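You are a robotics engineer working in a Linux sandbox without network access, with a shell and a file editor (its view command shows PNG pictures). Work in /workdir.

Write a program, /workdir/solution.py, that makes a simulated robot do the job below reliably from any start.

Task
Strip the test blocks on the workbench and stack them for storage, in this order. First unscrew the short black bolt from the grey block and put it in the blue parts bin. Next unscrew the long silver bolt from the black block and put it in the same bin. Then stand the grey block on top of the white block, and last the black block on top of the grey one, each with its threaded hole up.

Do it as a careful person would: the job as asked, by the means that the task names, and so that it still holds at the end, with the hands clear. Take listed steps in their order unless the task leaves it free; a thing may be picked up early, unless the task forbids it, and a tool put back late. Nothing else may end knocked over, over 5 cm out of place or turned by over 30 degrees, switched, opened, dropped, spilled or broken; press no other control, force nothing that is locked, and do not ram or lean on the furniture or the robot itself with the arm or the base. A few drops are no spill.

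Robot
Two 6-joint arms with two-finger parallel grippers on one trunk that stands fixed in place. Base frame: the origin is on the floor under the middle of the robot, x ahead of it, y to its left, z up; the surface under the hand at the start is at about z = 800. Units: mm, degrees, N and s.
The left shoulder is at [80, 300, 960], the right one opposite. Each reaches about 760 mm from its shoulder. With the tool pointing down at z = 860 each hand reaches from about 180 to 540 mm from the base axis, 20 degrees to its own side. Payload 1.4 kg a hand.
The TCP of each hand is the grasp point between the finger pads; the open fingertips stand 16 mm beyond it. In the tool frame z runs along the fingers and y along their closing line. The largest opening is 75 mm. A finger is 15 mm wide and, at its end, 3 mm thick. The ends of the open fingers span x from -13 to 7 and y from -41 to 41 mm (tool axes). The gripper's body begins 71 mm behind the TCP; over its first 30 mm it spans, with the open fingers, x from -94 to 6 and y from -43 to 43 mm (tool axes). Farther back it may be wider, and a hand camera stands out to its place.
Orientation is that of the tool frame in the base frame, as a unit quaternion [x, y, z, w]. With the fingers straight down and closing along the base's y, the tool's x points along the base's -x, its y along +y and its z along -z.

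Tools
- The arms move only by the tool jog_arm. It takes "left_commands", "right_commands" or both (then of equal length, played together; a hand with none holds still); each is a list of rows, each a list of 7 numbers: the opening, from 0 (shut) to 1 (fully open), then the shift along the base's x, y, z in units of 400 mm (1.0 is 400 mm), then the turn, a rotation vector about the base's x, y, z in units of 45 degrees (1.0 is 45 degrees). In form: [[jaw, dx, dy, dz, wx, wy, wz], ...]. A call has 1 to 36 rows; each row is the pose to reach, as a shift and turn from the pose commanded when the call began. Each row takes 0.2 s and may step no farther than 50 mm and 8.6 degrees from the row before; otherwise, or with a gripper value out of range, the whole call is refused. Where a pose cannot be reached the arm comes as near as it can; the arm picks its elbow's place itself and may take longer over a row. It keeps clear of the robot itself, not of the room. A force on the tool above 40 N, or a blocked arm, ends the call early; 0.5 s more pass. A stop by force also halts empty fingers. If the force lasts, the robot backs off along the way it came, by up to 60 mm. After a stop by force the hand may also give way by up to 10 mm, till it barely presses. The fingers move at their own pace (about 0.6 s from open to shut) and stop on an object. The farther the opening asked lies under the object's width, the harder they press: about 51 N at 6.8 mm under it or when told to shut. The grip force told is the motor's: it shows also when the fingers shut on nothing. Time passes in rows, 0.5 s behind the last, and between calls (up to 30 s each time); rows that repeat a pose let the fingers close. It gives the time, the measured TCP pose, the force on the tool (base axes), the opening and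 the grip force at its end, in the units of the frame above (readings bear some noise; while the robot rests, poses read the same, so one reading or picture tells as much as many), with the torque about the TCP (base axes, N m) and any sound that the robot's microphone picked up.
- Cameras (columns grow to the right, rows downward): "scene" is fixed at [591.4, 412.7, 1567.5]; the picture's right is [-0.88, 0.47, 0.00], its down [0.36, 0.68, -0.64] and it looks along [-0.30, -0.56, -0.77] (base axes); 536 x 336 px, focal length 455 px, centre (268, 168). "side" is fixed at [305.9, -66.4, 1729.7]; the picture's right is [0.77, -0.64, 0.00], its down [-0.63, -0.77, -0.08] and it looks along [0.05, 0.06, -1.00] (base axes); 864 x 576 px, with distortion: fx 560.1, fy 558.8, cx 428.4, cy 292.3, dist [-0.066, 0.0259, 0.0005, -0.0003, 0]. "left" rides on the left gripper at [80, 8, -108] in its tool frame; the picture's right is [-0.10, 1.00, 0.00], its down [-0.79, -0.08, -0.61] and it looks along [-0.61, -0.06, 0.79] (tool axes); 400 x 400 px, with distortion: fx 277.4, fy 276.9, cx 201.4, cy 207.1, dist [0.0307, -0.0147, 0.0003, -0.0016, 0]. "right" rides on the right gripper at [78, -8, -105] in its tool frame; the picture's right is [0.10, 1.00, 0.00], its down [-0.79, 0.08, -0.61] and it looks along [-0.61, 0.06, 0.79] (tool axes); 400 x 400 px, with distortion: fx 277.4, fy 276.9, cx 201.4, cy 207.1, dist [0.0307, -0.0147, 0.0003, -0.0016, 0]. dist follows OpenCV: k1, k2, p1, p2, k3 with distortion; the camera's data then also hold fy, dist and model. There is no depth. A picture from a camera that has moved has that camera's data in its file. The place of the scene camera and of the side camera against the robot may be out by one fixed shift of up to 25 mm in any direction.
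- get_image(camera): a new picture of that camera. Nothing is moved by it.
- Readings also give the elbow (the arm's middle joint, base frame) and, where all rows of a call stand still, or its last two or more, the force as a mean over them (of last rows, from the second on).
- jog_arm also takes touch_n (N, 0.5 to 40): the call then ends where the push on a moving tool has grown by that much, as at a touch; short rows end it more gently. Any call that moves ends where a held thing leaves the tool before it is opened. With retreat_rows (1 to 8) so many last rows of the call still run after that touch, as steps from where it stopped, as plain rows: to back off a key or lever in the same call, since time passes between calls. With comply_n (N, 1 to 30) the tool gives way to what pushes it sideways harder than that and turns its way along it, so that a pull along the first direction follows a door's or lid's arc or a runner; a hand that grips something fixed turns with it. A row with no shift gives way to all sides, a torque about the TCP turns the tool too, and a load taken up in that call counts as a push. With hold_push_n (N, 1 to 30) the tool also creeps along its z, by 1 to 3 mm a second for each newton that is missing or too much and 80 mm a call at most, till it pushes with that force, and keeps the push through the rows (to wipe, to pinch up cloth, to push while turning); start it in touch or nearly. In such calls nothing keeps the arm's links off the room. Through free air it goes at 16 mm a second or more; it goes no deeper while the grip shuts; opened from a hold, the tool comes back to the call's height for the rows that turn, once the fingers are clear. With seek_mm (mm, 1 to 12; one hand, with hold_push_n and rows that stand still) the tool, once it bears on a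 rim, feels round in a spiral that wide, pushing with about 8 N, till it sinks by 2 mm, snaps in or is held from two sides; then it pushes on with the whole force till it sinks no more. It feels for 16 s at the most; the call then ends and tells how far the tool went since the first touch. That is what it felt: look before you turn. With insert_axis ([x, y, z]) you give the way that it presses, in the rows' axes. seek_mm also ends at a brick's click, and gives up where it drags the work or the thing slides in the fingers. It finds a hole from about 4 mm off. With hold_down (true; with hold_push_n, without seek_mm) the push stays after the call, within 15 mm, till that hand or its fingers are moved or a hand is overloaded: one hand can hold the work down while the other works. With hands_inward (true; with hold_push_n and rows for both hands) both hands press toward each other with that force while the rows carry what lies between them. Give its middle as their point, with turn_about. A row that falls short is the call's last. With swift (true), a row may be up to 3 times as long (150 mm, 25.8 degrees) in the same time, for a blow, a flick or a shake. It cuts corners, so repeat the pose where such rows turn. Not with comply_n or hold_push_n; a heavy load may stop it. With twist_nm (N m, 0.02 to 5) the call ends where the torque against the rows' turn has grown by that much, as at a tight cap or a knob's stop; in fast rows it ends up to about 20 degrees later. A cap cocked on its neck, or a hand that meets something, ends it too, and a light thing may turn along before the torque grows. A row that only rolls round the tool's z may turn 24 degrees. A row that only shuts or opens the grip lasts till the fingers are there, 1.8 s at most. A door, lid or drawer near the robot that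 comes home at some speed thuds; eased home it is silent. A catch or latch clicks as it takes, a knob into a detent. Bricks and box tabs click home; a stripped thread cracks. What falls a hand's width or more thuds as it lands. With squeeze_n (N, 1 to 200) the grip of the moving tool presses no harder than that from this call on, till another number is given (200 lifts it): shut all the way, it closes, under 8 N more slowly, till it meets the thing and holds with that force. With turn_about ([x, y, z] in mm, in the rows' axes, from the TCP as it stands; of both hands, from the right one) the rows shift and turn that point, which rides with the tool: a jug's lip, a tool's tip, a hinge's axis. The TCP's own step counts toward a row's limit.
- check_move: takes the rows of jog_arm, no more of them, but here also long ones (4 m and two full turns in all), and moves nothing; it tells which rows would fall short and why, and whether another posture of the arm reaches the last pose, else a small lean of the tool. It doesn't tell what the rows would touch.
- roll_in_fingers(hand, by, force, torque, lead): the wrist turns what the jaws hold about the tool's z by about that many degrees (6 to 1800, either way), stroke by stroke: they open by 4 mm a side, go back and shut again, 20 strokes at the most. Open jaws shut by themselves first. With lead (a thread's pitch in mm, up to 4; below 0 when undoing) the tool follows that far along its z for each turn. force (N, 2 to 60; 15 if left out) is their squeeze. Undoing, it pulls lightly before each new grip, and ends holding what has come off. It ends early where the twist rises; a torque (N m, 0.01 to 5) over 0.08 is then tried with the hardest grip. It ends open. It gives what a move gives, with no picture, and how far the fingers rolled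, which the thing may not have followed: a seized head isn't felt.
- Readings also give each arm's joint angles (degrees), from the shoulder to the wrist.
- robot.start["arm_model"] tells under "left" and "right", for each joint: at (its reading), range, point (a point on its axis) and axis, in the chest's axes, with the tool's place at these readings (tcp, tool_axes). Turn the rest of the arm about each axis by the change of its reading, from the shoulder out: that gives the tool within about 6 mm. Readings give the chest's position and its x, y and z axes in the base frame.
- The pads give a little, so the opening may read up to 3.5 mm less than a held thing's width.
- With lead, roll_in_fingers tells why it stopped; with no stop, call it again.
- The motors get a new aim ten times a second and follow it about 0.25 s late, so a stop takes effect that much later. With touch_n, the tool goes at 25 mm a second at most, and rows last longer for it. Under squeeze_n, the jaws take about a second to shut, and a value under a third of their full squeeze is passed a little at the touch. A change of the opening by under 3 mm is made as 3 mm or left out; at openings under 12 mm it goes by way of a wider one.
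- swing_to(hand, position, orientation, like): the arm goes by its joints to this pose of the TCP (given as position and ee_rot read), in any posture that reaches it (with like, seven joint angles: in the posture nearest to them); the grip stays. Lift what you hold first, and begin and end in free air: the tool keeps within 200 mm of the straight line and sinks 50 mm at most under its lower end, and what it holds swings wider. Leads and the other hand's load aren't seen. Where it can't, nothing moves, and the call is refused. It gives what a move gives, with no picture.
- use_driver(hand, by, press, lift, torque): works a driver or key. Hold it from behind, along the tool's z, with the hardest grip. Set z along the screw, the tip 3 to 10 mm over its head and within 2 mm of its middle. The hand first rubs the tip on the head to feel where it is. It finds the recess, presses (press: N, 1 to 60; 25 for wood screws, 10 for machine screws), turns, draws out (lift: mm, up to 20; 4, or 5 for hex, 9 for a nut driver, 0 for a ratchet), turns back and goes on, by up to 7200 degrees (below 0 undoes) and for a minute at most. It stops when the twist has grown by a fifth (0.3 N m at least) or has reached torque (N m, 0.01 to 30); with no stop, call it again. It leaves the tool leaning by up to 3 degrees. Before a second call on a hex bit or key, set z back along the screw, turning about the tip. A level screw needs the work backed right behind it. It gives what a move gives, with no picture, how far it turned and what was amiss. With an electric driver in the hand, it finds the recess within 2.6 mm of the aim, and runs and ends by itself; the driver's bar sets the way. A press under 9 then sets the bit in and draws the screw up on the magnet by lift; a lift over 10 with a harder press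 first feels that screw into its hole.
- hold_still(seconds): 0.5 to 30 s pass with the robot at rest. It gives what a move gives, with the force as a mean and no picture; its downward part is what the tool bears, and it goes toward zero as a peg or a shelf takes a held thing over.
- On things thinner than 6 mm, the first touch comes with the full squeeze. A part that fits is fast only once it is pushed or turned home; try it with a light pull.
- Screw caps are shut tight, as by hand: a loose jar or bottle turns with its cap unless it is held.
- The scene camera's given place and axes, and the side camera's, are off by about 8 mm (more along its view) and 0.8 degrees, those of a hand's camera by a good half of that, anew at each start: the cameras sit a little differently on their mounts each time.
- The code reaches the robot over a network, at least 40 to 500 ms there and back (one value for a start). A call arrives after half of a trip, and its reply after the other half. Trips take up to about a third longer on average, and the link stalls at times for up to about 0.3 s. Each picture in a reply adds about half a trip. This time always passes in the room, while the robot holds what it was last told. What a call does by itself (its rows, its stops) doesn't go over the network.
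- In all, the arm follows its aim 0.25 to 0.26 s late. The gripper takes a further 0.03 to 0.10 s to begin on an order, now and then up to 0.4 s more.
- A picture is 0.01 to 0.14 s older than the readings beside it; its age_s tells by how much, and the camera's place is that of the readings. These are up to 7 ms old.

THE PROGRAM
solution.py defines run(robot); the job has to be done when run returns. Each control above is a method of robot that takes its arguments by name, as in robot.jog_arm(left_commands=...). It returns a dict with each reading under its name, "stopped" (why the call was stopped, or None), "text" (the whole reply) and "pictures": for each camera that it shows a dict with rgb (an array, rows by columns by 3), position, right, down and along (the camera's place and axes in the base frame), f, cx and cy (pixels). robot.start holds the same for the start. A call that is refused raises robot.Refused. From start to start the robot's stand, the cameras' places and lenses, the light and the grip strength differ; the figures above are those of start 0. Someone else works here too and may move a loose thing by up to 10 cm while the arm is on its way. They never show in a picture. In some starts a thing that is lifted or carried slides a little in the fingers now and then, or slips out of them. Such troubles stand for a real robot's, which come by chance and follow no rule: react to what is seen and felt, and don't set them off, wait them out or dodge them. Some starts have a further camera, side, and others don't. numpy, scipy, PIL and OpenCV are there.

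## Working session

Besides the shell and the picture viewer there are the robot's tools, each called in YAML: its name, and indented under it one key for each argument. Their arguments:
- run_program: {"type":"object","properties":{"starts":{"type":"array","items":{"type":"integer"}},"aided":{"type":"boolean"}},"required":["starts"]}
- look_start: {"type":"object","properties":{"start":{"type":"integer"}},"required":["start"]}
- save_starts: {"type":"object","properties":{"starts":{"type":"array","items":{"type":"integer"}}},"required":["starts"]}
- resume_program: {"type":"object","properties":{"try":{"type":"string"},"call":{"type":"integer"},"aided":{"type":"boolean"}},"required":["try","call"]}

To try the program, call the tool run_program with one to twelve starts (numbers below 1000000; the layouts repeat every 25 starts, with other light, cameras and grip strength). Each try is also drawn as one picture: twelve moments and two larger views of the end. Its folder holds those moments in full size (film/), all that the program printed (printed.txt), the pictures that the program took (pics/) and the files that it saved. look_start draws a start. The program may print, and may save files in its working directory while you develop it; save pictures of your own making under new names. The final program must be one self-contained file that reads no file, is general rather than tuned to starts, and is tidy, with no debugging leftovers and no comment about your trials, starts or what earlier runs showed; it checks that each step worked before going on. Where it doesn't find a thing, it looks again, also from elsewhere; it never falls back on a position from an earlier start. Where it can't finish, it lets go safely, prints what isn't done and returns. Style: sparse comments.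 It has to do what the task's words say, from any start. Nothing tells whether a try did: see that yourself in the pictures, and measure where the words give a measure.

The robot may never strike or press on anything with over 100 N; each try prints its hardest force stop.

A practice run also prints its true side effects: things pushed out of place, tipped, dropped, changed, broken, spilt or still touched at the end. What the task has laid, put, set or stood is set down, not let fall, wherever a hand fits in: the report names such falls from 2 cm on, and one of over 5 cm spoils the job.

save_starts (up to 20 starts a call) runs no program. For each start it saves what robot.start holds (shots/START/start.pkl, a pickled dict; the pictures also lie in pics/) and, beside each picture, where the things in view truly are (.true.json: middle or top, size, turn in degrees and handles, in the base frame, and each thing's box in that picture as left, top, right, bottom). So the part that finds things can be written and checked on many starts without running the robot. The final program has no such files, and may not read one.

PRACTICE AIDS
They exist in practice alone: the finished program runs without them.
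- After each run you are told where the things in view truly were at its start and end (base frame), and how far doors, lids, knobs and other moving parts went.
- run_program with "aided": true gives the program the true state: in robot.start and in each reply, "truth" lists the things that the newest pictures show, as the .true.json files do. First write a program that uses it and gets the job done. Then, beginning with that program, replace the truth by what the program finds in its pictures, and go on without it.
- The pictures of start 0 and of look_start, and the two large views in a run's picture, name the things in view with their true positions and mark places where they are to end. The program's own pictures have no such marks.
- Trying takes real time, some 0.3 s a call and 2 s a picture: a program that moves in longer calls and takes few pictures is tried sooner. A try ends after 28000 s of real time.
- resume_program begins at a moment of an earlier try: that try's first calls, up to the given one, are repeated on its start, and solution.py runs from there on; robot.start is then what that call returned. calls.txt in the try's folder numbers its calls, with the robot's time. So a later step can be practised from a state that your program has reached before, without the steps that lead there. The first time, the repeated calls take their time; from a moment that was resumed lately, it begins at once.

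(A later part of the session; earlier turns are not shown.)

run_program:
  starts: [500000,511001,522002,533003,544004,555005,566006,577007,588008,599009,610010,621012]

```text
start 500000: the program ran to its end; ended at 690 s after 357 calls; force stops 0; side effects: none; picture: runs/034_start500000/film.png
truly, at the start (base frame, mm): test block middle [380.0, 0.0, 834.0], turned -90.0 degrees; short bolt middle [372.0, -18.0, 870.0], turned -90.0 degrees; parts bin middle [539.0, -100.0, 838.0], turned -90.0 degrees; test block middle [380.0, -200.0, 834.0], turned -90.0 degrees; long bolt middle [372.0, -218.0, 880.0], turned -90.0 degrees; test block middle [500.0, 120.0, 834.0], turned -90.0 degrees; dowel pin middle [522.0, -679.0, 831.0], turned -90.0 degrees; dowel pin middle [522.0, -707.0, 831.0], turned -90.0 degrees
truly, at the end (base frame, mm): test block middle [502.0, 121.0, 901.0], turned -1.0 degrees; short bolt middle [526.0, -96.0, 808.0], turned -165.0 degrees; parts bin middle [540.0, -100.0, 838.0], turned -90.0 degrees; test block middle [501.0, 117.0, 967.0], turned -91.0 degrees; long bolt middle [515.0, -132.0, 807.0], turned 179.0 degrees; test block middle [500.0, 120.0, 834.0], turned -90.0 degrees; dowel pin middle [522.0, -679.0, 831.0], turned -90.0 degrees; dowel pin middle [522.0, -707.0, 831.0], turned -90.0 degrees
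truly, parts that move: vise release button slides from 0 (shut) to 6 (open) mm: -0 at the start, -0 to -0 on the way, -0 at the end; vise handle turns from 0 (shut) to 360 (open) degrees: 0 at the start, 0 to 0 on the way, 0 at the end; vise jaw slides from 0 (shut) to 97 (open) mm: 61.6 at the start, 61.6 to 61.6 on the way, 61.6 at the end
Done.

start 511001: the program ran to its end; ended at 892 s after 408 calls; force stops 0; side effects: none; picture: runs/034_start511001/film.png
truly, at the start (base frame, mm): test block middle [430.0, 0.0, 834.0], turned -90.0 degrees; short bolt middle [422.0, -18.0, 870.0], turned -90.0 degrees; parts bin middle [589.0, -100.0, 838.0], turned -90.0 degrees; test block middle [430.0, -200.0, 834.0], turned -90.0 degrees; long bolt middle [422.0, -218.0, 880.0], turned -90.0 degrees; test block middle [550.0, 120.0, 834.0], turned -90.0 degrees
truly, at the end (base frame, mm): test block middle [552.0, 120.0, 901.0], turned 1.0 degrees; short bolt middle [598.0, -117.0, 808.0], turned 84.0 degrees; parts bin middle [591.0, -99.0, 838.0], turned -90.0 degrees; test block middle [552.0, 117.0, 967.0], turned 2.0 degrees; long bolt middle [598.0, -70.0, 807.0], turned -113.0 degrees; test block middle [550.0, 120.0, 834.0], turned -90.0 degrees
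truly, parts that move: vise release button slides from 0 (shut) to 6 (open) mm: -0 at the start, -0 to -0 on the way, -0 at the end; vise handle turns from 0 (shut) to 360 (open) degrees: 0 at the start, 0 to 0 on the way, 0 at the end; vise jaw slides from 0 (shut) to 97 (open) mm: 61.6 at the start, 61.6 to 61.6 on the way, 61.6 at the end
Done.

start 522002: the program ran to its end; ended at 761 s after 392 calls; force stops 0; side effects: none; picture: runs/034_start522002/film.png
truly, at the start (base frame, mm): test block middle [430.0, 50.0, 834.0], turned -90.0 degrees; short bolt middle [422.0, 32.0, 870.0], turned -90.0 degrees; parts bin middle [589.0, -50.0, 838.0], turned -90.0 degrees; test block middle [430.0, -150.0, 834.0], turned -90.0 degrees; long bolt middle [422.0, -168.0, 880.0], turned -90.0 degrees; test block middle [550.0, 170.0, 834.0], turned -90.0 degrees; dowel pin middle [572.0, -629.0, 831.0], turned -90.0 degrees; dowel pin middle [572.0, -657.0, 831.0], turned -90.0 degrees; dowel pin middle [572.0, -685.0, 831.0], turned -90.0 degrees; pin rack middle [572.0, -685.0, 811.0], turned -90.0 degrees
truly, at the end (base frame, mm): test block middle [553.0, 170.0, 901.0], turned -2.0 degrees; short bolt middle [575.0, -45.0, 808.0], turned -159.0 degrees; parts bin middle [590.0, -50.0, 838.0], turned -90.0 degrees; test block middle [551.0, 168.0, 967.0], turned -92.0 degrees; long bolt middle [585.0, -30.0, 807.0], turned 67.0 degrees; test block middle [550.0, 170.0, 834.0], turned -90.0 degrees; dowel pin middle [572.0, -629.0, 831.0], turned -90.0 degrees; dowel pin middle [572.0, -657.0, 831.0], turned -90.0 degrees
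truly, parts that move: vise release button slides from 0 (shut) to 6 (open) mm: -0 at the start, -0 to -0 on the way, -0 at the end; vise handle turns from 0 (shut) to 360 (open) degrees: 0 at the start, 0 to 0 on the way, 0 at the end; vise jaw slides from 0 (shut) to 97 (open) mm: 61.6 at the start, 61.6 to 61.6 on the way, 61.6 at the end
Done.

start 533003: the program ran to its end; ended at 729 s after 354 calls; force stops 0; side effects: none; picture: runs/034_start533003/film.png
truly, at the start (base frame, mm): test block middle [380.0, 0.0, 834.0], turned -90.0 degrees; short bolt middle [372.0, -18.0, 870.0], turned -90.0 degrees; parts bin middle [539.0, -100.0, 838.0], turned -90.0 degrees; test block middle [380.0, -200.0, 834.0], turned -90.0 degrees; long bolt middle [372.0, -218.0, 880.0], turned -90.0 degrees; test block middle [500.0, 120.0, 834.0], turned -90.0 degrees; dowel pin middle [522.0, -679.0, 831.0], turned -90.0 degrees
truly, at the end (base frame, mm): test block middle [501.0, 122.0, 901.0], turned 0.0 degrees; short bolt middle [559.0, -100.0, 808.0], turned 100.0 degrees; parts bin middle [540.0, -100.0, 838.0], turned -90.0 degrees; test block middle [501.0, 119.0, 967.0], turned 0.0 degrees; long bolt middle [530.0, -127.0, 808.0], turned -72.0 degrees; test block middle [500.0, 120.0, 834.0], turned -90.0 degrees; dowel pin middle [522.0, -679.0, 831.0], turned -90.0 degrees; dowel pin middle [522.0, -707.0, 831.0], turned -90.0 degrees
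truly, parts that move: vise release button slides from 0 (shut) to 6 (open) mm: -0 at the start, -0 to -0 on the way, -0 at the end; vise handle turns from 0 (shut) to 360 (open) degrees: 0 at the start, 0 to 0 on the way, 0 at the end; vise jaw slides from 0 (shut) to 97 (open) mm: 61.6 at the start, 61.6 to 61.6 on the way, 61.6 at the end
Done.

start 544004: the program ran to its end; ended at 805 s after 402 calls; force stops 0; side effects: none; picture: runs/034_start544004/film.png
truly, at the start (base frame, mm): test block middle [430.0, 0.0, 834.0], turned -90.0 degrees; short bolt middle [422.0, -18.0, 870.0], turned -90.0 degrees; parts bin middle [589.0, -100.0, 838.0], turned -90.0 degrees; test block middle [430.0, -200.0, 834.0], turned -90.0 degrees; long bolt middle [422.0, -218.0, 880.0], turned -90.0 degrees; test block middle [550.0, 120.0, 834.0], turned -90.0 degrees
truly, at the end (base frame, mm): test block middle [552.0, 119.0, 901.0], turned -1.0 degrees; short bolt middle [572.0, -111.0, 808.0], turned 95.0 degrees; parts bin middle [591.0, -99.0, 838.0], turned -90.0 degrees; test block middle [553.0, 116.0, 967.0], turned -93.0 degrees; long bolt middle [576.0, -100.0, 807.0], turned 175.0 degrees; test block middle [550.0, 120.0, 834.0], turned -90.0 degrees
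truly, parts that move: vise release button slides from 0 (shut) to 6 (open) mm: -0 at the start, -0 to -0 on the way, -0 at the end; vise handle turns from 0 (shut) to 360 (open) degrees: 0 at the start, 0 to 0 on the way, 0 at the end; vise jaw slides from 0 (shut) to 97 (open) mm: 61.6 at the start, 61.6 to 61.6 on the way, 61.6 at the end
Done.

start 555005: the program ran to its end; ended at 931 s after 438 calls; force stops 0; side effects: none; picture: runs/034_start555005/film.png
truly, at the start (base frame, mm): test block middle [430.0, 50.0, 834.0], turned -90.0 degrees; short bolt middle [422.0, 32.0, 870.0], turned -90.0 degrees; parts bin middle [589.0, -50.0, 838.0], turned -90.0 degrees; test block middle [430.0, -150.0, 834.0], turned -90.0 degrees; long bolt middle [422.0, -168.0, 880.0], turned -90.0 degrees; test block middle [550.0, 170.0, 834.0], turned -90.0 degrees; dowel pin middle [572.0, -629.0, 831.0], turned -90.0 degrees; dowel pin middle [572.0, -657.0, 831.0], turned -90.0 degrees; dowel pin middle [572.0, -685.0, 831.0], turned -90.0 degrees; pin rack middle [572.0, -685.0, 811.0], turned -90.0 degrees
truly, at the end (base frame, mm): test block middle [555.0, 170.0, 901.0], turned -1.0 degrees; short bolt middle [600.0, -48.0, 808.0], turned -5.0 degrees; parts bin middle [589.0, -50.0, 838.0], turned -90.0 degrees; test block middle [555.0, 168.0, 968.0], turned -1.0 degrees; long bolt middle [587.0, -81.0, 807.0], turned -122.0 degrees; test block middle [550.0, 170.0, 834.0], turned -90.0 degrees; dowel pin middle [572.0, -629.0, 831.0], turned -90.0 degrees; dowel pin middle [572.0, -657.0, 831.0], turned -90.0 degrees
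truly, parts that move: vise release button slides from 0 (shut) to 6 (open) mm: -0 at the start, -0 to -0 on the way, -0 at the end; vise jaw slides from 0 (shut) to 97 (open) mm: 61.6 at the start, 61.6 to 61.6 on the way, 61.6 at the end; vise handle turns from 0 (shut) to 360 (open) degrees: 0 at the start, 0 to 0 on the way, 0 at the end
Done.

start 566006: the program ran to its end; ended at 712 s after 345 calls; force stops 0; side effects: none; picture: runs/034_start566006/film.png
truly, at the start (base frame, mm): test block middle [380.0, 0.0, 834.0], turned -90.0 degrees; short bolt middle [372.0, -18.0, 870.0], turned -90.0 degrees; parts bin middle [539.0, -100.0, 838.0], turned -90.0 degrees; test block middle [380.0, -200.0, 834.0], turned -90.0 degrees; long bolt middle [372.0, -218.0, 880.0], turned -90.0 degrees; test block middle [500.0, 120.0, 834.0], turned -90.0 degrees
truly, at the end (base frame, mm): test block middle [503.0, 119.0, 901.0], turned 0.0 degrees; short bolt middle [554.0, -110.0, 808.0], turned 118.0 degrees; parts bin middle [540.0, -99.0, 838.0], turned -90.0 degrees; test block middle [502.0, 114.0, 967.0], turned -1.0 degrees; long bolt middle [560.0, -66.0, 807.0], turned -157.0 degrees; test block middle [500.0, 120.0, 834.0], turned -90.0 degrees; dowel pin middle [522.0, -679.0, 831.0], turned -90.0 degrees; dowel pin middle [522.0, -707.0, 831.0], turned -90.0 degrees
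truly, parts that move: vise release button slides from 0 (shut) to 6 (open) mm: -0 at the start, -0 to -0 on the way, -0 at the end; vise handle turns from 0 (shut) to 360 (open) degrees: 0 at the start, 0 to 0 on the way, 0 at the end; vise jaw slides from 0 (shut) to 97 (open) mm: 61.6 at the start, 61.6 to 61.6 on the way, 61.6 at the end
Done.

start 577007: the program ran to its end; ended at 819 s after 424 calls; force stops 0; side effects: none; picture: runs/034_start577007/film.png
truly, at the start (base frame, mm): test block middle [430.0, 0.0, 834.0], turned -90.0 degrees; short bolt middle [422.0, -18.0, 870.0], turned -90.0 degrees; parts bin middle [589.0, -100.0, 838.0], turned -90.0 degrees; test block middle [430.0, -200.0, 834.0], turned -90.0 degrees; long bolt middle [422.0, -218.0, 880.0], turned -90.0 degrees; test block middle [550.0, 120.0, 834.0], turned -90.0 degrees; dowel pin middle [572.0, -679.0, 831.0], turned -90.0 degrees
truly, at the end (base frame, mm): test block middle [551.0, 121.0, 901.0], turned -180.0 degrees; short bolt middle [572.0, -94.0, 808.0], turned -165.0 degrees; parts bin middle [590.0, -100.0, 838.0], turned -90.0 degrees; test block middle [548.0, 122.0, 967.0], turned 91.0 degrees; long bolt middle [597.0, -103.0, 807.0], turned -76.0 degrees; test block middle [550.0, 120.0, 834.0], turned -90.0 degrees
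truly, parts that move: vise release button slides from 0 (shut) to 6 (open) mm: -0 at the start, -0 to -0 on the way, -0 at the end; vise handle turns from 0 (shut) to 360 (open) degrees: 0 at the start, 0 to 0 on the way, 0 at the end; vise jaw slides from 0 (shut) to 97 (open) mm: 61.6 at the start, 61.6 to 61.6 on the way, 61.6 at the end
Done.

start 588008: the program ran to its end; ended at 808 s after 385 calls; force stops 0; side effects: none; picture: runs/034_start588008/film.png
truly, at the start (base frame, mm): test block middle [430.0, 50.0, 834.0], turned -90.0 degrees; short bolt middle [422.0, 32.0, 870.0], turned -90.0 degrees; parts bin middle [589.0, -50.0, 838.0], turned -90.0 degrees; test block middle [430.0, -150.0, 834.0], turned -90.0 degrees; long bolt middle [422.0, -168.0, 880.0], turned -90.0 degrees; test block middle [550.0, 170.0, 834.0], turned -90.0 degrees; dowel pin middle [572.0, -629.0, 831.0], turned -90.0 degrees; dowel pin middle [572.0, -657.0, 831.0], turned -90.0 degrees; dowel pin middle [572.0, -685.0, 831.0], turned -90.0 degrees; pin rack middle [572.0, -685.0, 811.0], turned -90.0 degrees
truly, at the end (base frame, mm): test block middle [553.0, 169.0, 901.0], turned 0.0 degrees; short bolt middle [598.0, -61.0, 808.0], turned 88.0 degrees; parts bin middle [592.0, -49.0, 838.0], turned -90.0 degrees; test block middle [549.0, 168.0, 967.0], turned -94.0 degrees; long bolt middle [584.0, -23.0, 807.0], turned 61.0 degrees; test block middle [550.0, 170.0, 834.0], turned -90.0 degrees; dowel pin middle [572.0, -629.0, 831.0], turned -90.0 degrees; dowel pin middle [572.0, -657.0, 831.0], turned -90.0 degrees
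truly, parts that move: vise release button slides from 0 (shut) to 6 (open) mm: -0 at the start, -0 to -0 on the way, -0 at the end; vise handle turns from 0 (shut) to 360 (open) degrees: 0 at the start, 0 to 0 on the way, 0 at the end; vise jaw slides from 0 (shut) to 97 (open) mm: 61.6 at the start, 61.6 to 61.6 on the way, 61.6 at the end
Done.

start 599009: the program ran to its end; ended at 708 s after 365 calls; force stops 0; side effects: none; picture: runs/034_start599009/film.png
truly, at the start (base frame, mm): test block middle [380.0, 0.0, 834.0], turned -90.0 degrees; short bolt middle [372.0, -18.0, 870.0], turned -90.0 degrees; parts bin middle [539.0, -100.0, 838.0], turned -90.0 degrees; test block middle [380.0, -200.0, 834.0], turned -90.0 degrees; long bolt middle [372.0, -218.0, 880.0], turned -90.0 degrees; test block middle [500.0, 120.0, 834.0], turned -90.0 degrees; dowel pin middle [522.0, -679.0, 831.0], turned -90.0 degrees; dowel pin middle [522.0, -707.0, 831.0], turned -90.0 degrees
truly, at the end (base frame, mm): test block middle [503.0, 117.0, 901.0], turned 0.0 degrees; short bolt middle [554.0, -109.0, 808.0], turned 115.0 degrees; parts bin middle [541.0, -99.0, 838.0], turned -90.0 degrees; test block middle [503.0, 114.0, 967.0], turned 0.0 degrees; long bolt middle [525.0, -112.0, 807.0], turned 113.0 degrees; test block middle [500.0, 120.0, 834.0], turned -90.0 degrees; dowel pin middle [522.0, -679.0, 831.0], turned -90.0 degrees; dowel pin middle [522.0, -707.0, 831.0], turned -90.0 degrees
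truly, parts that move: vise release button slides from 0 (shut) to 6 (open) mm: -0 at the start, -0 to -0 on the way, -0 at the end; vise handle turns from 0 (shut) to 360 (open) degrees: 0 at the start, 0 to 0 on the way, 0 at the end; vise jaw slides from 0 (shut) to 97 (open) mm: 61.6 at the start, 61.6 to 61.6 on the way, 61.6 at the end
Done.

start 610010: the program ran to its end; ended at 854 s after 408 calls; force stops 0; side effects: none; picture: runs/034_start610010/film.png
truly, at the start (base frame, mm): test block middle [430.0, 0.0, 834.0], turned -90.0 degrees; short bolt middle [422.0, -18.0, 870.0], turned -90.0 degrees; parts bin middle [589.0, -100.0, 838.0], turned -90.0 degrees; test block middle [430.0, -200.0, 834.0], turned -90.0 degrees; long bolt middle [422.0, -218.0, 880.0], turned -90.0 degrees; test block middle [550.0, 120.0, 834.0], turned -90.0 degrees; dowel pin middle [572.0, -679.0, 831.0], turned -90.0 degrees
truly, at the end (base frame, mm): test block middle [548.0, 123.0, 900.0], turned 2.0 degrees; short bolt middle [577.0, -97.0, 808.0], turned -163.0 degrees; parts bin middle [591.0, -99.0, 838.0], turned -90.0 degrees; test block middle [549.0, 121.0, 967.0], turned 2.0 degrees; long bolt middle [565.0, -83.0, 807.0], turned 90.0 degrees; test block middle [550.0, 120.0, 834.0], turned -90.0 degrees
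truly, parts that move: vise release button slides from 0 (shut) to 6 (open) mm: -0 at the start, -0 to -0 on the way, -0 at the end; vise jaw slides from 0 (shut) to 97 (open) mm: 61.6 at the start, 61.6 to 61.6 on the way, 61.6 at the end; vise handle turns from 0 (shut) to 360 (open) degrees: 0 at the start, 0 to 0 on the way, 0 at the end
Done.

start 621012: the program ran to its end; ended at 959 s after 456 calls; force stops 0; side effects: none; picture: runs/034_start621012/film.png
truly, at the start (base frame, mm): test block middle [430.0, 0.0, 834.0], turned -90.0 degrees; short bolt middle [422.0, -18.0, 870.0], turned -90.0 degrees; parts bin middle [589.0, -100.0, 838.0], turned -90.0 degrees; test block middle [430.0, -200.0, 834.0], turned -90.0 degrees; long bolt middle [422.0, -218.0, 880.0], turned -90.0 degrees; test block middle [550.0, 120.0, 834.0], turned -90.0 degrees; dowel pin middle [572.0, -679.0, 831.0], turned -90.0 degrees
truly, at the end (base frame, mm): test block middle [553.0, 120.0, 901.0], turned 0.0 degrees; short bolt middle [590.0, -111.0, 808.0], turned -170.0 degrees; parts bin middle [590.0, -100.0, 838.0], turned -90.0 degrees; test block middle [552.0, 116.0, 967.0], turned -91.0 degrees; long bolt middle [572.0, -102.0, 807.0], turned -84.0 degrees; test block middle [550.0, 120.0, 834.0], turned -90.0 degrees
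truly, parts that move: bench scale tare button slides from 0 (shut) to 2 (open) mm: -0 at the start, -0 to -0 on the way, -0 at the end; vise release button slides from 0 (shut) to 6 (open) mm: -0 at the start, -0 to -0 on the way, -0 at the end; vise handle turns from 0 (shut) to 360 (open) degrees: 0 at the start, 0 to 0 on the way, 0 at the end; vise jaw slides from 0 (shut) to 97 (open) mm: 61.6 at the start, 61.6 to 61.6 on the way, 61.6 at the end
Done.
```

```bash
cd /workdir && tail -c +28900 solution.py | head -c 27000
```

```text
 4, 2.5, 2))
            best = max(best, best_turn(view, deeper.T, z, UPRIGHT_TURNS), key=lambda s: s.liking)
        best.tone = block_tone(view, best.T)
        if best.tone is not None and tumbled and best.hole < 0.1:
            tone, best = best.tone, best_turn(view, start, z, TURNS)
            best.tone = tone
        if best.tone is not None:
            found.append(best)
    found.sort(key=lambda s: -s.score)
    return [s for i, s in enumerate(found) if all(norm(middle(s.T) - middle(o.T)) > 45 for o in found[:i])]


def best_depth(view, seen, z, shares, reaches=(6, 4, 2.5, 2)):
    """Refit the block from level poses moved along the line of sight by shares of its distance."""
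    level, ray = rested(seen.T, z), middle(seen.T) - view.T[:3, 3]
    starts = [shifted(level, middle(seen.T) + share * ray - middle(level)) for share in shares]
    return max([seen] + [fit_block(view, T, level, reaches) for T in starts], key=lambda s: s.score)


def best_turn(view, T, z, turns):
    fits = [fit_block(view, turned(T, R), rested(turned(T, R), z), (5, 3, 2)) for R in turns]
    for seen in fits:
        faces_eye = angle(seen.T[:3, 2], view.T[:3, 3] - apply(seen.T, [0, 0, BLOCK[2]])) < 78
        seen.hole = hole_contrast(view, seen.T) if faces_eye else 0.0
        seen.liking = seen.score + (1.5 * (min(seen.hole, 0.2) - 0.07) if faces_eye else 0)
    return max(fits, key=lambda s: s.liking)


def ring_points(radius, z, at=HOLE, n=12):
    a = np.arange(n) * 2 * np.pi / n
    return np.c_[at[0] + radius * np.cos(a), at[1] + radius * np.sin(a), np.full(n, z)]


def hole_contrast(view, T):
    """How much the threaded insert's place stands out from the rest of the block's top."""
    gray = np.log(view.smooth.mean(2) + 0.25)
    top = view.outline(apply(T, CORNERS[1::2] * BLOCK), -1) & view.free
    disc = view.outline(apply(T, ring_points(6.0, BLOCK[2] - STEP[1]))) & view.free
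    if disc.sum() < 8 or top.sum() < 30:
        return 0.0
    return float(np.abs(gray[disc > 0] - np.median(gray[top > 0])).mean())


def blue_patch(view):
    """The blue pixels that lie over the work area."""
    blue = resized(resized(blue_mask(view) & view.free, 1), -1)
    count, labels, stats, middles = cv2.connectedComponentsWithStats(blue)
    spots = view.on_level(np.nan_to_num(middles), TABLE + 35)[:, :2]
    area = stats[:, 4] * (np.abs(spots - WORK_AREA[0]) < WORK_AREA[1]).all(1) * (np.arange(count) > 0)
    if area.max() < 300:
        return None
    keep = (area > 0.03 * area.max()) & (np.linalg.norm(spots - spots[area.argmax()], axis=1) < 170)
    return keep[labels].astype(np.uint8)


def outside_hull(view, model, points):
    uv = view.project(model)
    a = uv[cv2.convexHull(uv.astype(np.float32), returnPoints=False)[:, 0]]
    d = np.roll(a, -1, 0) - a
    normal = np.c_[d[:, 1], -d[:, 0]] / (np.linalg.norm(d, axis=1)[:, None] + 1e-9)
    return ((points[:, None] - a) * normal).sum(2).max(1) + 0.5


def sight_bin(view, known=None):
    """The bin's pose from the outline of its blue patch; its low lip faces its -x."""
    patch = blue_patch(view)
    if patch is None:
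        return None
    points = np.concatenate(cv2.findContours(patch, cv2.RETR_EXTERNAL, cv2.CHAIN_APPROX_NONE)[0])[:, 0]
    inner = cv2.erode(view.free, np.ones((7, 7), np.uint8), borderValue=0)
    points = points[inner[points[:, 1], points[:, 0]] > 0]
    if len(points) < 50:
        return None
    points = points[::max(1, len(points) // 120)].astype(float)
    x, y, _ = view.on_level(points.mean(0), TABLE + 35)[0]
    placed = lambda p: pose(rot([p[4], p[5], 0]) @ rot([0, 0, p[3]]), p[:3])

    def misfit(p, scale):
        d = outside_hull(view, apply(placed(p), BIN_HULL), points)
        s = np.where(d > 0, 3 * scale, scale)
        return np.r_[0.6 * np.sign(d) * s * np.sqrt(np.log1p((d / s) ** 2)), (p[2] - TABLE) / 10, p[4:] / 2.0]

    starts = [[x, y, TABLE, yaw, 0, 0] for yaw in range(0, 360, 45)]
    if known is not None:
        starts = [[*known[:3, 3], yaw_of(known), 0, 0], [x, y, TABLE, yaw_of(known), 0, 0], *starts]
    found = []
    for p in starts:
        if len(found) == 2 and known is not None and max(s.score for s in found) > 0.7:
            break
        for scale in (5.0, 1.2):
            p = least_squares(misfit, p, args=(scale,), x_scale=[3, 3, 3, 3, 1, 1], max_nfev=20, ftol=1e-4).x
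        hull = apply(placed(p), BIN_HULL)
        body = view.outline(hull)
        overlap = (body & patch).sum() / (((body & view.free) | patch).sum() + 1.0)
        on_edge = np.exp(-0.5 * (outside_hull(view, hull, points) / 1.5) ** 2).mean()
        shown = (body & view.free).sum() / (cv2.contourArea(cv2.convexHull(view.project(hull).astype(np.float32))) + 1)
        found.append(Sighting(placed(p), overlap * on_edge, shown))
    return max(found, key=lambda s: s.score)


def track_block(view, T, level, loose=(2.0, 8.0, 20.0), reach=9.0):
    """Refit a block that is expected within some millimetres of T."""
    right, down = view.T[:3, 0], view.T[:3, 1]
    starts = [T] + [shifted(T, reach * 0.7 * d) for d in (right, -right, down, -down)]
    fits = [fit_block(view, S, level, (9, 6, 4, 2.5, 2), loose) for S in starts]
    best = max(fits, key=lambda s: s.score)
    ray = middle(best.T) - view.T[:3, 3]
    shares = (-0.08, -0.04, 0.04, 0.08) if best.score < 0.8 else ()
    fits = [fit_block(view, shifted(best.T, d * ray), level, (9, 6, 4, 2.5, 2), loose) for d in shares]
    best = max([best, *fits], key=lambda s: s.score)
    top = pose(p=top_corners(best.T).mean(0))
    leans = [[0, 0, 0]] + ([[6, 0, 0], [-6, 0, 0], [0, 6, 0], [0, -6, 0]] if best.score < 0.7 else [])
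    fits = [fit_block(view, top @ pose(rot(w)) @ inv(top) @ best.T, level, (4, 2.5, 2), loose) for w in leans]
    return max([best, *fits], key=lambda s: s.score)


def bolts_in_bin(view, B):
    """The bolts that show on the bin's floor, each named by its block."""
    floor = view.outline(apply(B, box_points([-58, -44, BIN_FLOOR], [52, 44, BIN_FLOOR])))
    floor &= view.outline(apply(B, BIN_HULL), -5) & view.free
    blue = floor & blue_mask(view)
    if not blue.any():
        return []
    _, green, tone = cv2.split(view.rgb / np.median(view.rgb[blue > 0, 2]))
    pixel = (norm(view.T[:3, 3] - B[:3, 3]) / view.K[0, 0]) ** 2
    shows = {"grey": floor & (tone < 0.3), "black": floor & (1 - blue) & (green > 0.45)}
    return [name for name, mask in shows.items() if mask.sum() * pixel > 50]


def sight_bolts(view, name, centre, reach):
    """Places near centre where the bolt of this block seems to lie; a pose's x runs along the bolt."""
    half = int(BOLTS[name][0] / 2)
    side = np.arange(-reach - half - 14, reach + half + 14.5)
    grid = centre + np.stack([*np.meshgrid(side, side), np.zeros((len(side),) * 2)], -1)
    uv = view.project(grid)
    tone = np.log(view.smooth.mean(2) + 0.15)
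    rough = np.abs(tone - cv2.GaussianBlur(tone, (0, 0), 1.5))
    tint = np.log((view.smooth[..., 0] + 0.15) / (view.smooth[..., 2] + 0.15))
    plan = view.sample(np.dstack([tone, 5 * rough, 1.5 * tint]), uv)
    free = view.sample(view.free, uv, cv2.INTER_NEAREST).astype(np.float32)
    near = (free > 0) & (np.linalg.norm(grid - centre, axis=-1) < reach + 5)
    if not near.any():
        return []
    surface = np.percentile(plan[near, 0], 60)
    x, y = np.meshgrid(*[np.arange(-half - 13, half + 14)] * 2)
    best, best_yaw = np.zeros((2, *free.shape))
    for yaw in range(0, 180, 10):
        c, s = np.cos(np.radians(yaw)), np.sin(np.radians(yaw))
        a, b = x * c + y * s, y * c - x * s
        body = [(np.abs(a - k * 0.62 * half) < 0.31 * half) & (np.abs(b) < 2.5) for k in (-1, 0, 1)]
        around = [(np.abs(a) < half) & (np.abs(b - k * 10) < 2) for k in (-1, 1)]
        around += [(np.abs(a - k * (half + 8)) < 3) & (np.abs(b) < 5) for k in (-1, 1)]
        kernels = [(k / k.sum()).astype(np.float32) for k in body + around]
        means = np.array([cv2.filter2D(plan, -1, k) for k in kernels])
        ground = np.median(means[3:], 0)
        off = np.linalg.norm(means - ground, axis=-1)
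        score = (off[:3].min(0) - np.sort(off[3:], 0)[2]) * (np.abs(ground[..., 0] - surface) < 0.45)
        score *= cv2.filter2D(free, -1, sum(kernels) / len(kernels)) > 0.8
        best, best_yaw = np.maximum(score, best), np.where(score > best, yaw, best_yaw)
    peaks = np.argwhere((best == ndimage.maximum_filter(best, 25)) & (best > 0.1))
    found = [Sighting(pose(rot([0, 0, best_yaw[i, j]]), grid[i, j]), best[i, j], 1.0) for i, j in peaks]
    return sorted((s for s in found if norm(s.T[:3, 3] - centre) < reach + 5), key=lambda s: -s.score)


STROKE = 184.0
PRESS = 3.0  # how far a stroke is aimed downward, to keep the block flat on the bench
THREAD = 9.8  # from this far out on, a bolt is tried with a pull after each stroke
NEAREST = 350.0  # blocks are not set down closer to the robot than this
ORDER = ("white", "grey", "black")
BOLT_CONTRAST = {"grey": 0.4, "black": 0.2}
MISHAPS = (Trouble, ArithmeticError, LookupError, TypeError, ValueError, cv2.error)


def gap(A, B):
    return norm(A[:2, 3] - B[:2, 3])


def surface_points(lo, hi):
    grid = np.array(list(itertools.product(np.linspace(0, 1, 5), repeat=3)))
    return np.array(lo) + grid[(np.abs(grid - 0.5) == 0.5).any(1)] * (np.array(hi) - lo)


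MOUTH = pose(p=[*HOLE, BLOCK[2]])
BLOCK_BOX = (CORNERS[0] * BLOCK, CORNERS[7] * BLOCK)
BIN_WALLS = [(np.array(lo, float), np.array(hi, float)) for lo, hi in (
    ((-62, 43, 0), (69, 53, 75)), ((-62, -53, 0), (69, -43, 75)),
    ((53, -53, 0), (69, 53, 75)), ((-70, -53, 0), (-60, 53, 38)))]


class Scene:
    """What is known of the bench, and the moves and looks that keep clear of it."""

    def __init__(self, robot):
        self.rig = Rig(robot)
        self.hands = self.rig.hands
        self.where = {}
        self.rough = set()  # blocks that were last seen from afar
        self.stack = ["white"]
        self.heads = {name: head for name, (_, head) in BOLTS.items()}  # bolts that are still in their blocks

    def floor(self, name):
        return TABLE + BLOCK[2] * (self.stack.index(name) if name in self.stack else 0)

    def boxes(self, *skip):
        out = []
        for name, T in self.where.items():
            if name not in skip:
                out += [(T, *box) for box in (BIN_WALLS if name == "bin" else self.block_boxes(name))]
        return out

    def block_boxes(self, name):
        if name not in self.heads:
            return [BLOCK_BOX]
        return [BLOCK_BOX, (np.r_[HOLE - 6.5, BLOCK[2]], np.r_[HOLE + 6.5, BLOCK[2] + self.heads[name]])]

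    def cloud(self, hand):
        points = gripper_cloud(5 * round(max(hand.opening, hand.jaw) / 5))
        return points if hand.load is None else np.r_[points, hand.load]

    def spare(self, hand, route, room):
        """By how much a route of joint angles keeps more than room from everything; its ends may be closer."""
        boxes, cloud = self.boxes(), self.cloud(hand)
        poses = [hand.chain.forward(p + t * (q - p)) for p, q in zip(route, route[1:])
                 for t in np.linspace(0, 1, int(np.abs(q - p).max() / 3) + 2)]
        at = np.array([T[:3, 3] for T in poses])
        free = np.array([clearance(apply(T, cloud), boxes) for T in poses])
        near_ends = [free[i] - 3 + 0.15 * np.linalg.norm(at - at[i], axis=1) for i in (0, -1)]
        return (free - np.minimum(room, np.minimum(*near_ends))).min()

    def go(self, hand, T):
        """Move to T through free air: with a load low and around things, else rising as far as needed."""
        a, b, A = hand.joints, hand.chain.inverse(T), hand.pose
        if hand.chain.margin(b) < -4:
            raise Trouble("the place is out of reach")
        high = hand.chain.inverse(tool_at(hand.chain.points[0] * [1, 1, 0] + [270, 0, 1080], 0, 30))
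        raised = lambda q, share: q + share * (high - q) * [0, 1, 1, 1, 1, 0]
        routes = [[a, b]]
        for aside in (40, -40, 80, -80, 130, -130) if hand.load is not None and gap(A, T) > 60 else ():
            p = (A + T)[:3, 3] / 2 + aside * np.cross(UP, (T - A)[:3, 3]) / gap(A, T)
            via = hand.chain.inverse(pose(hand.chain.forward((a + b) / 2)[:3, :3], p))
            if hand.chain.margin(via) > 2 and p[0] > NEAREST - 20:
                routes.append([a, via, b])
        routes += [[a, raised(a, f), raised(b, g), b]
                   for f, g in ((0.1, 0.1), (0.2, 0), (0, 0.2), (0.2, 0.2), (0.4, 0.4), (0.7, 0.7), (1, 1))]
        best = None
        for route in routes:
            spare = self.spare(hand, route, 35 if hand.load is None else 20)
            if best is None or spare > best[0]:
                best = spare, route
            if spare >= 0:
                break
        hand.sweep(best[1][1:], 40.0 if hand.load is None else 25.0)

    def park(self, hand):
        T = tool_at([305, hand.sign * 415, 1080], hand.sign * 25, 30)
        if norm(hand.pose[:3, 3] - T[:3, 3]) > 40:
            self.go(hand, T)

    def take_turn(self, hand):
        for other in self.hands:
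            if other is not hand:
                self.park(other)

    def view_pose(self, hand, point, distance, least_tilt):
        boxes, cloud = self.boxes(), self.cloud(hand)
        for back, tilt in itertools.product((0, 40, 90, -30), [*range(least_tilt, 61, 5), 10, 0]):
            T = backed(tool_at(point, hand.heading(point), tilt), distance + back)
            if hand.margin(T) > 10 and clearance(apply(T, cloud), boxes) > 35:
                return T
        raise Trouble("there is no place to look from")

    def nearer_hand(self, name):
        return max(self.hands, key=lambda hand: hand.sign * self.where[name][1, 3])

    def look_at(self, hand, point, distance, least_tilt=15):
        self.take_turn(hand)
        self.go(hand, self.view_pose(hand, point, distance, least_tilt))
        return hand.look()

    def calibrate(self):
        for hand in self.hands:
            hand.line(shifted(hand.pose, [-20, 0, 80]))
        for hand in self.hands:
            gray = View(self.rig.state["pictures"][hand.name]).rgb.mean(2)
            for y, heading in ((400, 0), (330, 10), (460, -10)):
                self.go(hand, tool_at([340, hand.sign * y, 1000], hand.sign * heading, 5))
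                view = hand.look()
                gray = np.maximum(gray, view.rgb.mean(2))
                mount = calibrate_mount(view, view.rgb.mean(2), hand.nominal)
                mount = calibrate_mount(view, gray, hand.nominal) if mount is None else mount
                if mount is not None:
                    hand.mount = mount
                    break

    def survey(self, stack_at=None):
        """Find the bin and the blocks with all cameras, from further places if need be."""
        votes, missing = {name: [] for name in (*ORDER, "bin")}, []
        for i, (x, y, heading) in enumerate(((300, 160, -25), (300, 300, -10), (260, 260, -45), (330, 40, -15))):
            views = []
            for hand in self.hands:
                self.take_turn(hand)
                self.go(hand, tool_at([x, hand.sign * y, 1070], hand.sign * heading, 22))
                views.append(hand.look())
            for name in ORDER if self.where else ():
                on_top = name == self.stack[-1] and (stack_at is not None or "white" in missing)
                if on_top or name in missing and name not in self.stack:
                    hand = self.nearer_hand(name)
                    views.append(self.look_at(hand, middle(self.where[name]), 200 + 15 * i, 15 + 8 * i))
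            self.park(hand)
            views += self.rig.fixed_views()
            for view in views:
                self.collect(view, votes, stack_at)
            found, stack = self.elect_all(votes)
            missing = [name for name in ORDER if name not in found]
            if missing and self.where:
                lying = {name: [] for name in missing}
                for view in views:
                    self.collect(view, lying, tumbled=True)
                found.update({name: T for name in lying if (T := self.elect(lying[name], 0.3)) is not None})
            if len(found) == len(votes):
                self.where, self.stack, self.rough = found, stack, set(ORDER)
                return
        raise Trouble("cannot find: " + ", ".join(name for name in votes if name not in found))

    def collect(self, view, votes, stack_at=None, tumbled=False):
        fixed = view.tool is None
        weight = 0.6 if fixed else 1.0
        seen = sight_bin(view) if "bin" in votes else None
        if seen and seen.shown > 0.5 and seen.score > 0.6:
            votes["bin"].append((weight * (seen.score - 0.5) * seen.shown, standing(*seen.T[:2, 3], yaw_of(seen.T))))
        if fixed and stack_at is not None:  # too far off to tell a block's level
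            view.hide([*stack_at, TABLE] + box_points([-40, -40, BLOCK[2]], [40, 40, 3 * BLOCK[2]]))
        for level in range(1 if stack_at is None or fixed else 3):
            z = TABLE + level * BLOCK[2]
            for seen in sight_blocks(view, *((stack_at, 130) if level else WORK_AREA), z, tumbled=tumbled):
                T = rested(seen.T, z)
                off = abs(middle(seen.T)[2] - middle(T)[2]) > (60 if fixed and stack_at is None else 34)
                off = off or level > 0 and norm(middle(T)[:2] - stack_at) > 130
                if not off and seen.shown > 0.6 and (seen.hole > 0.07 or not upright(T)):
                    for i, name in enumerate(ORDER):
                        if name in votes and level in (0, i) and seen.looks(name):
                            votes[name].append((weight * max(seen.score - 0.45, 0.01) * seen.shown, T))

    def elect_all(self, votes):
        """The places that the votes agree on, and which blocks are stacked; those below the top are hidden."""
        found = {name: T for name in votes if (T := self.elect(votes[name])) is not None}
        top = max([i for i, name in enumerate(ORDER) if name in found and found[name][2, 3] > TABLE + 30], default=0)
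        for i in range(top):
            found[ORDER[i]] = shifted(found[ORDER[top]], (i - top) * BLOCK[2] * UP)
        return found, list(ORDER[:top + 1])

    @staticmethod
    def elect(votes, least=0.15):
        groups = [[v for v in votes if norm(middle(v[1]) - middle(T)) < 55] for _, T in votes]
        group = max(groups, key=lambda g: sum(w for w, _ in g), default=[])
        if sum(w for w, _ in group) < least:
            return None
        best = max(group, key=lambda v: v[0])[1]
        mean = np.average([middle(T) for _, T in group], 0, [w for w, _ in group])
        return shifted(best, (mean - middle(best)) * [1, 1, 0])

    def update(self, name, T):
        T = standing(*T[:2, 3], yaw_of(T)) if name == "bin" else rested(T, self.floor(name))
        if name in self.stack:
            shift = T[:3, 3] - self.where[name][:3, 3]
            self.where.update({other: shifted(self.where[other], shift) for other in self.stack})
        self.where[name] = T

    def spot(self, view, name, reaches=(35, 140)):
        """The sighting of a block near its last known place in this view, or None."""
        T, z = self.where[name], self.floor(name)
        for reach in reaches:
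            for seen in sight_blocks(view, middle(T), reach, z, 5, not upright(T)):
                level = abs(middle(seen.T)[2] - middle(rested(seen.T, z))[2]) < 34
                plain = seen.score > 0.5 and seen.hole > 0.07 or seen.score > 0.58 and not upright(seen.T)
                if seen.looks(name) and level and plain and seen.shown > 0.6:
                    return seen
        return None

    def locate(self, hand, name):
        """Look at a block from near by; returns its pose as this hand's readings have it."""
        for distance in (150, 190, 240):
            before = self.where[name]
            view = self.look_at(hand, middle(before) + 12 * UP, distance)
            seen = self.spot(view, name)
            if seen:
                self.update(name, seen.T)
                if norm(middle(seen.T) - middle(before)) < 50:
                    self.glance(view, name)
                    self.rough.discard(name)
                    return seen.T
        raise Trouble(f"cannot find the {name} block")

    def glance(self, view, chief):
        """Bring up to date the things that are next to the chief one in this view or have been moved."""
        sightings = {"bin": sight_bin(view, self.where["bin"])}
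        for name in ORDER:
            in_view = view.sample(view.free, view.project(top_corners(self.where[name]))).all()
            if name != chief and name not in self.stack[:-1] and in_view:
                sightings[name] = self.spot(view, name)
        for name, seen in sightings.items():
            if seen and seen.shown > 0.75 and seen.score > 0.65:
                if gap(seen.T, self.where[chief]) < 150 or gap(seen.T, self.where[name]) > 40:
                    self.update(name, seen.T)

    def confirm(self, view, name, seen, expected, least=0.35):
        """Accept a block's fit at its expected place, unless it is poor or the block shows better elsewhere."""
        other = self.spot(view, name, [140]) if seen.score < 0.55 else None
        if other and other.score > seen.score + 0.08:
            seen = other
            if norm(middle(seen.T) - middle(expected)) > 28 or angle(seen.T[:3, 0], expected[:3, 0]) > 20:
                self.update(name, seen.T)
                raise Trouble(f"the {name} block has been moved")
        if seen.score < least or seen.shown < 0.2:
            raise Trouble(f"the {name} block is not where it was")
        self.update(name, seen.T)
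        return seen.T

    def track(self, view, name, T, level=None, loose=(2.0, 8.0, 20.0), least=0.35):
        """Follow a block from one picture to the next."""
        seen = track_block(view, T, T if level is None else level, loose)
        return self.confirm(view, name, seen, T, least)


class Job(Scene):
    def __init__(self, robot):
        super().__init__(robot)
        self.binned = []
        self.placed = 1  # how many blocks of the stack are known to be well set
        self.dead_ends = []  # where a bolt seemed to lie but none could be taken
        self.undone, self.upset = [], False
        self.stack_at = None
        self.refuge = None  # where a block that hangs over the stack can be lowered instead

    # Carrying blocks

    def grips(self, name):
        """Tool poses in a block's frame, with their width and a liking."""
        T = self.where[name]
        own = [(T, *box) for box in self.block_boxes(name)[1:]]
        for k, sign in itertools.product(np.nonzero(np.abs(T[2, :3]) < 0.5)[0], (1, -1)):
            heading = np.degrees(np.arctan2(-sign * T[0, k], sign * T[1, k]))
            for tilt, back in itertools.product(range(0 if upright(T) else -55, 56, 5), (3, 13)):
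                G = backed(tool_at(middle(T), heading, tilt), back)
                if clearance(apply(G, gripper_cloud(75)), own) > 8:
                    yield inv(T) @ G, BLOCK[k], -0.5 * (BLOCK[k] - BLOCK[0]) - 0.12 * abs(tilt - 25) - 0.2 * back

    def ease(self, hand, G, boxes):
        """How comfortably the open hand can be at G and come there; below zero it can't."""
        poses = [G, shifted(G, [0, 0, 30]), backed(G, 60), backed(G, 115)]
        margin = min(hand.margin(G) - 6, hand.margin(poses[1]) - 3, hand.margin(poses[3]) - 1)
        if margin < 0:
            return margin
        room = min(clearance(apply(T, gripper_cloud(75)), boxes) for T in poses) - 6
        return room if room < 0 else min(margin, 12) + 0.8 * min(room, 15)

    def plan_carry(self, hand, name, targets):
        """The best (score, grip, width, target) to take a block to one of the (pose, liking) targets."""
        boxes, best = self.boxes(name), None
        for G, width, liking in self.grips(name):
            first = self.ease(hand, self.where[name] @ G, boxes)
            for target, bonus in targets if first >= 0 else []:
                if best is None or first + 24 + liking + bonus > best[0]:
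                    second = self.ease(hand, target @ G, boxes)
                    if second >= 0 and (best is None or first + second + liking + bonus > best[0]):
                        best = first + second + liking + bonus, G, width, target
        return best

    def pick(self, hand, name, T, grip, width):
        """Grip the block seen at T and lift it; returns its pose in the tool frame."""
        hand.jaw = FULL
        self.go(hand, backed(T @ grip, 115))
        for back, on in ((115, 70), (70, 28), (28, 0)):
            T = self.track(hand.look(), name, T, T, (3.0, 10.0, 20.0) if on > 50 else (1.5, 8.0, 10.0), 0.55)
            if back == 70:
                hand.settle(backed(T @ grip, back - 4), 1.5)
            hand.move(backed(T @ grip, on), 12 if back == 70 else 20)
        hand.grip(0, squeeze_n=200)
        if not -4.5 < hand.opening - width < 1.2:
            raise Trouble(f"the grip on the {name} block failed")
        held = inv(hand.pose) @ T
        hand.take(apply(held, surface_points(*BLOCK_BOX)))
        self.stack = [other for other in self.stack if other != name or name == "white"]
        del self.where[name]
        hand.lift(30)
        now = self.held_pose(hand, hand.look(), held)
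        sunk = hand.pose[2, :3] @ (middle(held) - middle(now))
        if sunk > 8:
            hand.lift(sunk)
        return now

    def held_pose(self, hand, view, held):
        """Check in the picture how the block sits in the fingers, and blank it out."""
        T = view.tool @ held
        loose = (2.5, 8.0, 3.0)
        seen = track_block(view, T, T, loose)
        if seen.score < 0.6:
            lower = [shifted(T, -drop * UP) for drop in (12, 22, 32, 42)]
            seen = max([seen] + [track_block(view, S, S, (6.0, 8.0, 3.0)) for S in lower], key=lambda s: s.score)
        now = inv(view.tool) @ seen.T
        if seen.score < 0.42 or norm(middle(now)) > 28:
            raise Trouble("the block has slid in the fingers")
        hand.take(apply(now, surface_points(*BLOCK_BOX)))
        view.hide(block_points(seen.T), 3)
        return now

    def let_go(self, hand, back=100):
        hand.release()
        self.refuge = None
        hand.line(shifted(backed(hand.pose, back), [0, 0, 6]), 15)

    def shift_block(self, hand, name, T, plan):
        """Carry a block to a free place on the bench."""
        _, grip, width, target = plan
        error = T[:3, :3] @ self.where[name][:3, :3].T
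        down = pose(error @ target[:3, :3], target[:3, 3] + UP * (middle(T) - middle(self.where[name])))
        held = self.pick(hand, name, T, grip, width)
        self.go(hand, shifted(down @ inv(held), [0, 0, 30]))
        held = self.held_pose(hand, hand.look(), held)
        hand.move(shifted(down @ inv(held), [0, 0, 14]), 10, 3.0, 1)
        if not hand.lower(40):
            raise Trouble(f"the {name} block found no f
```

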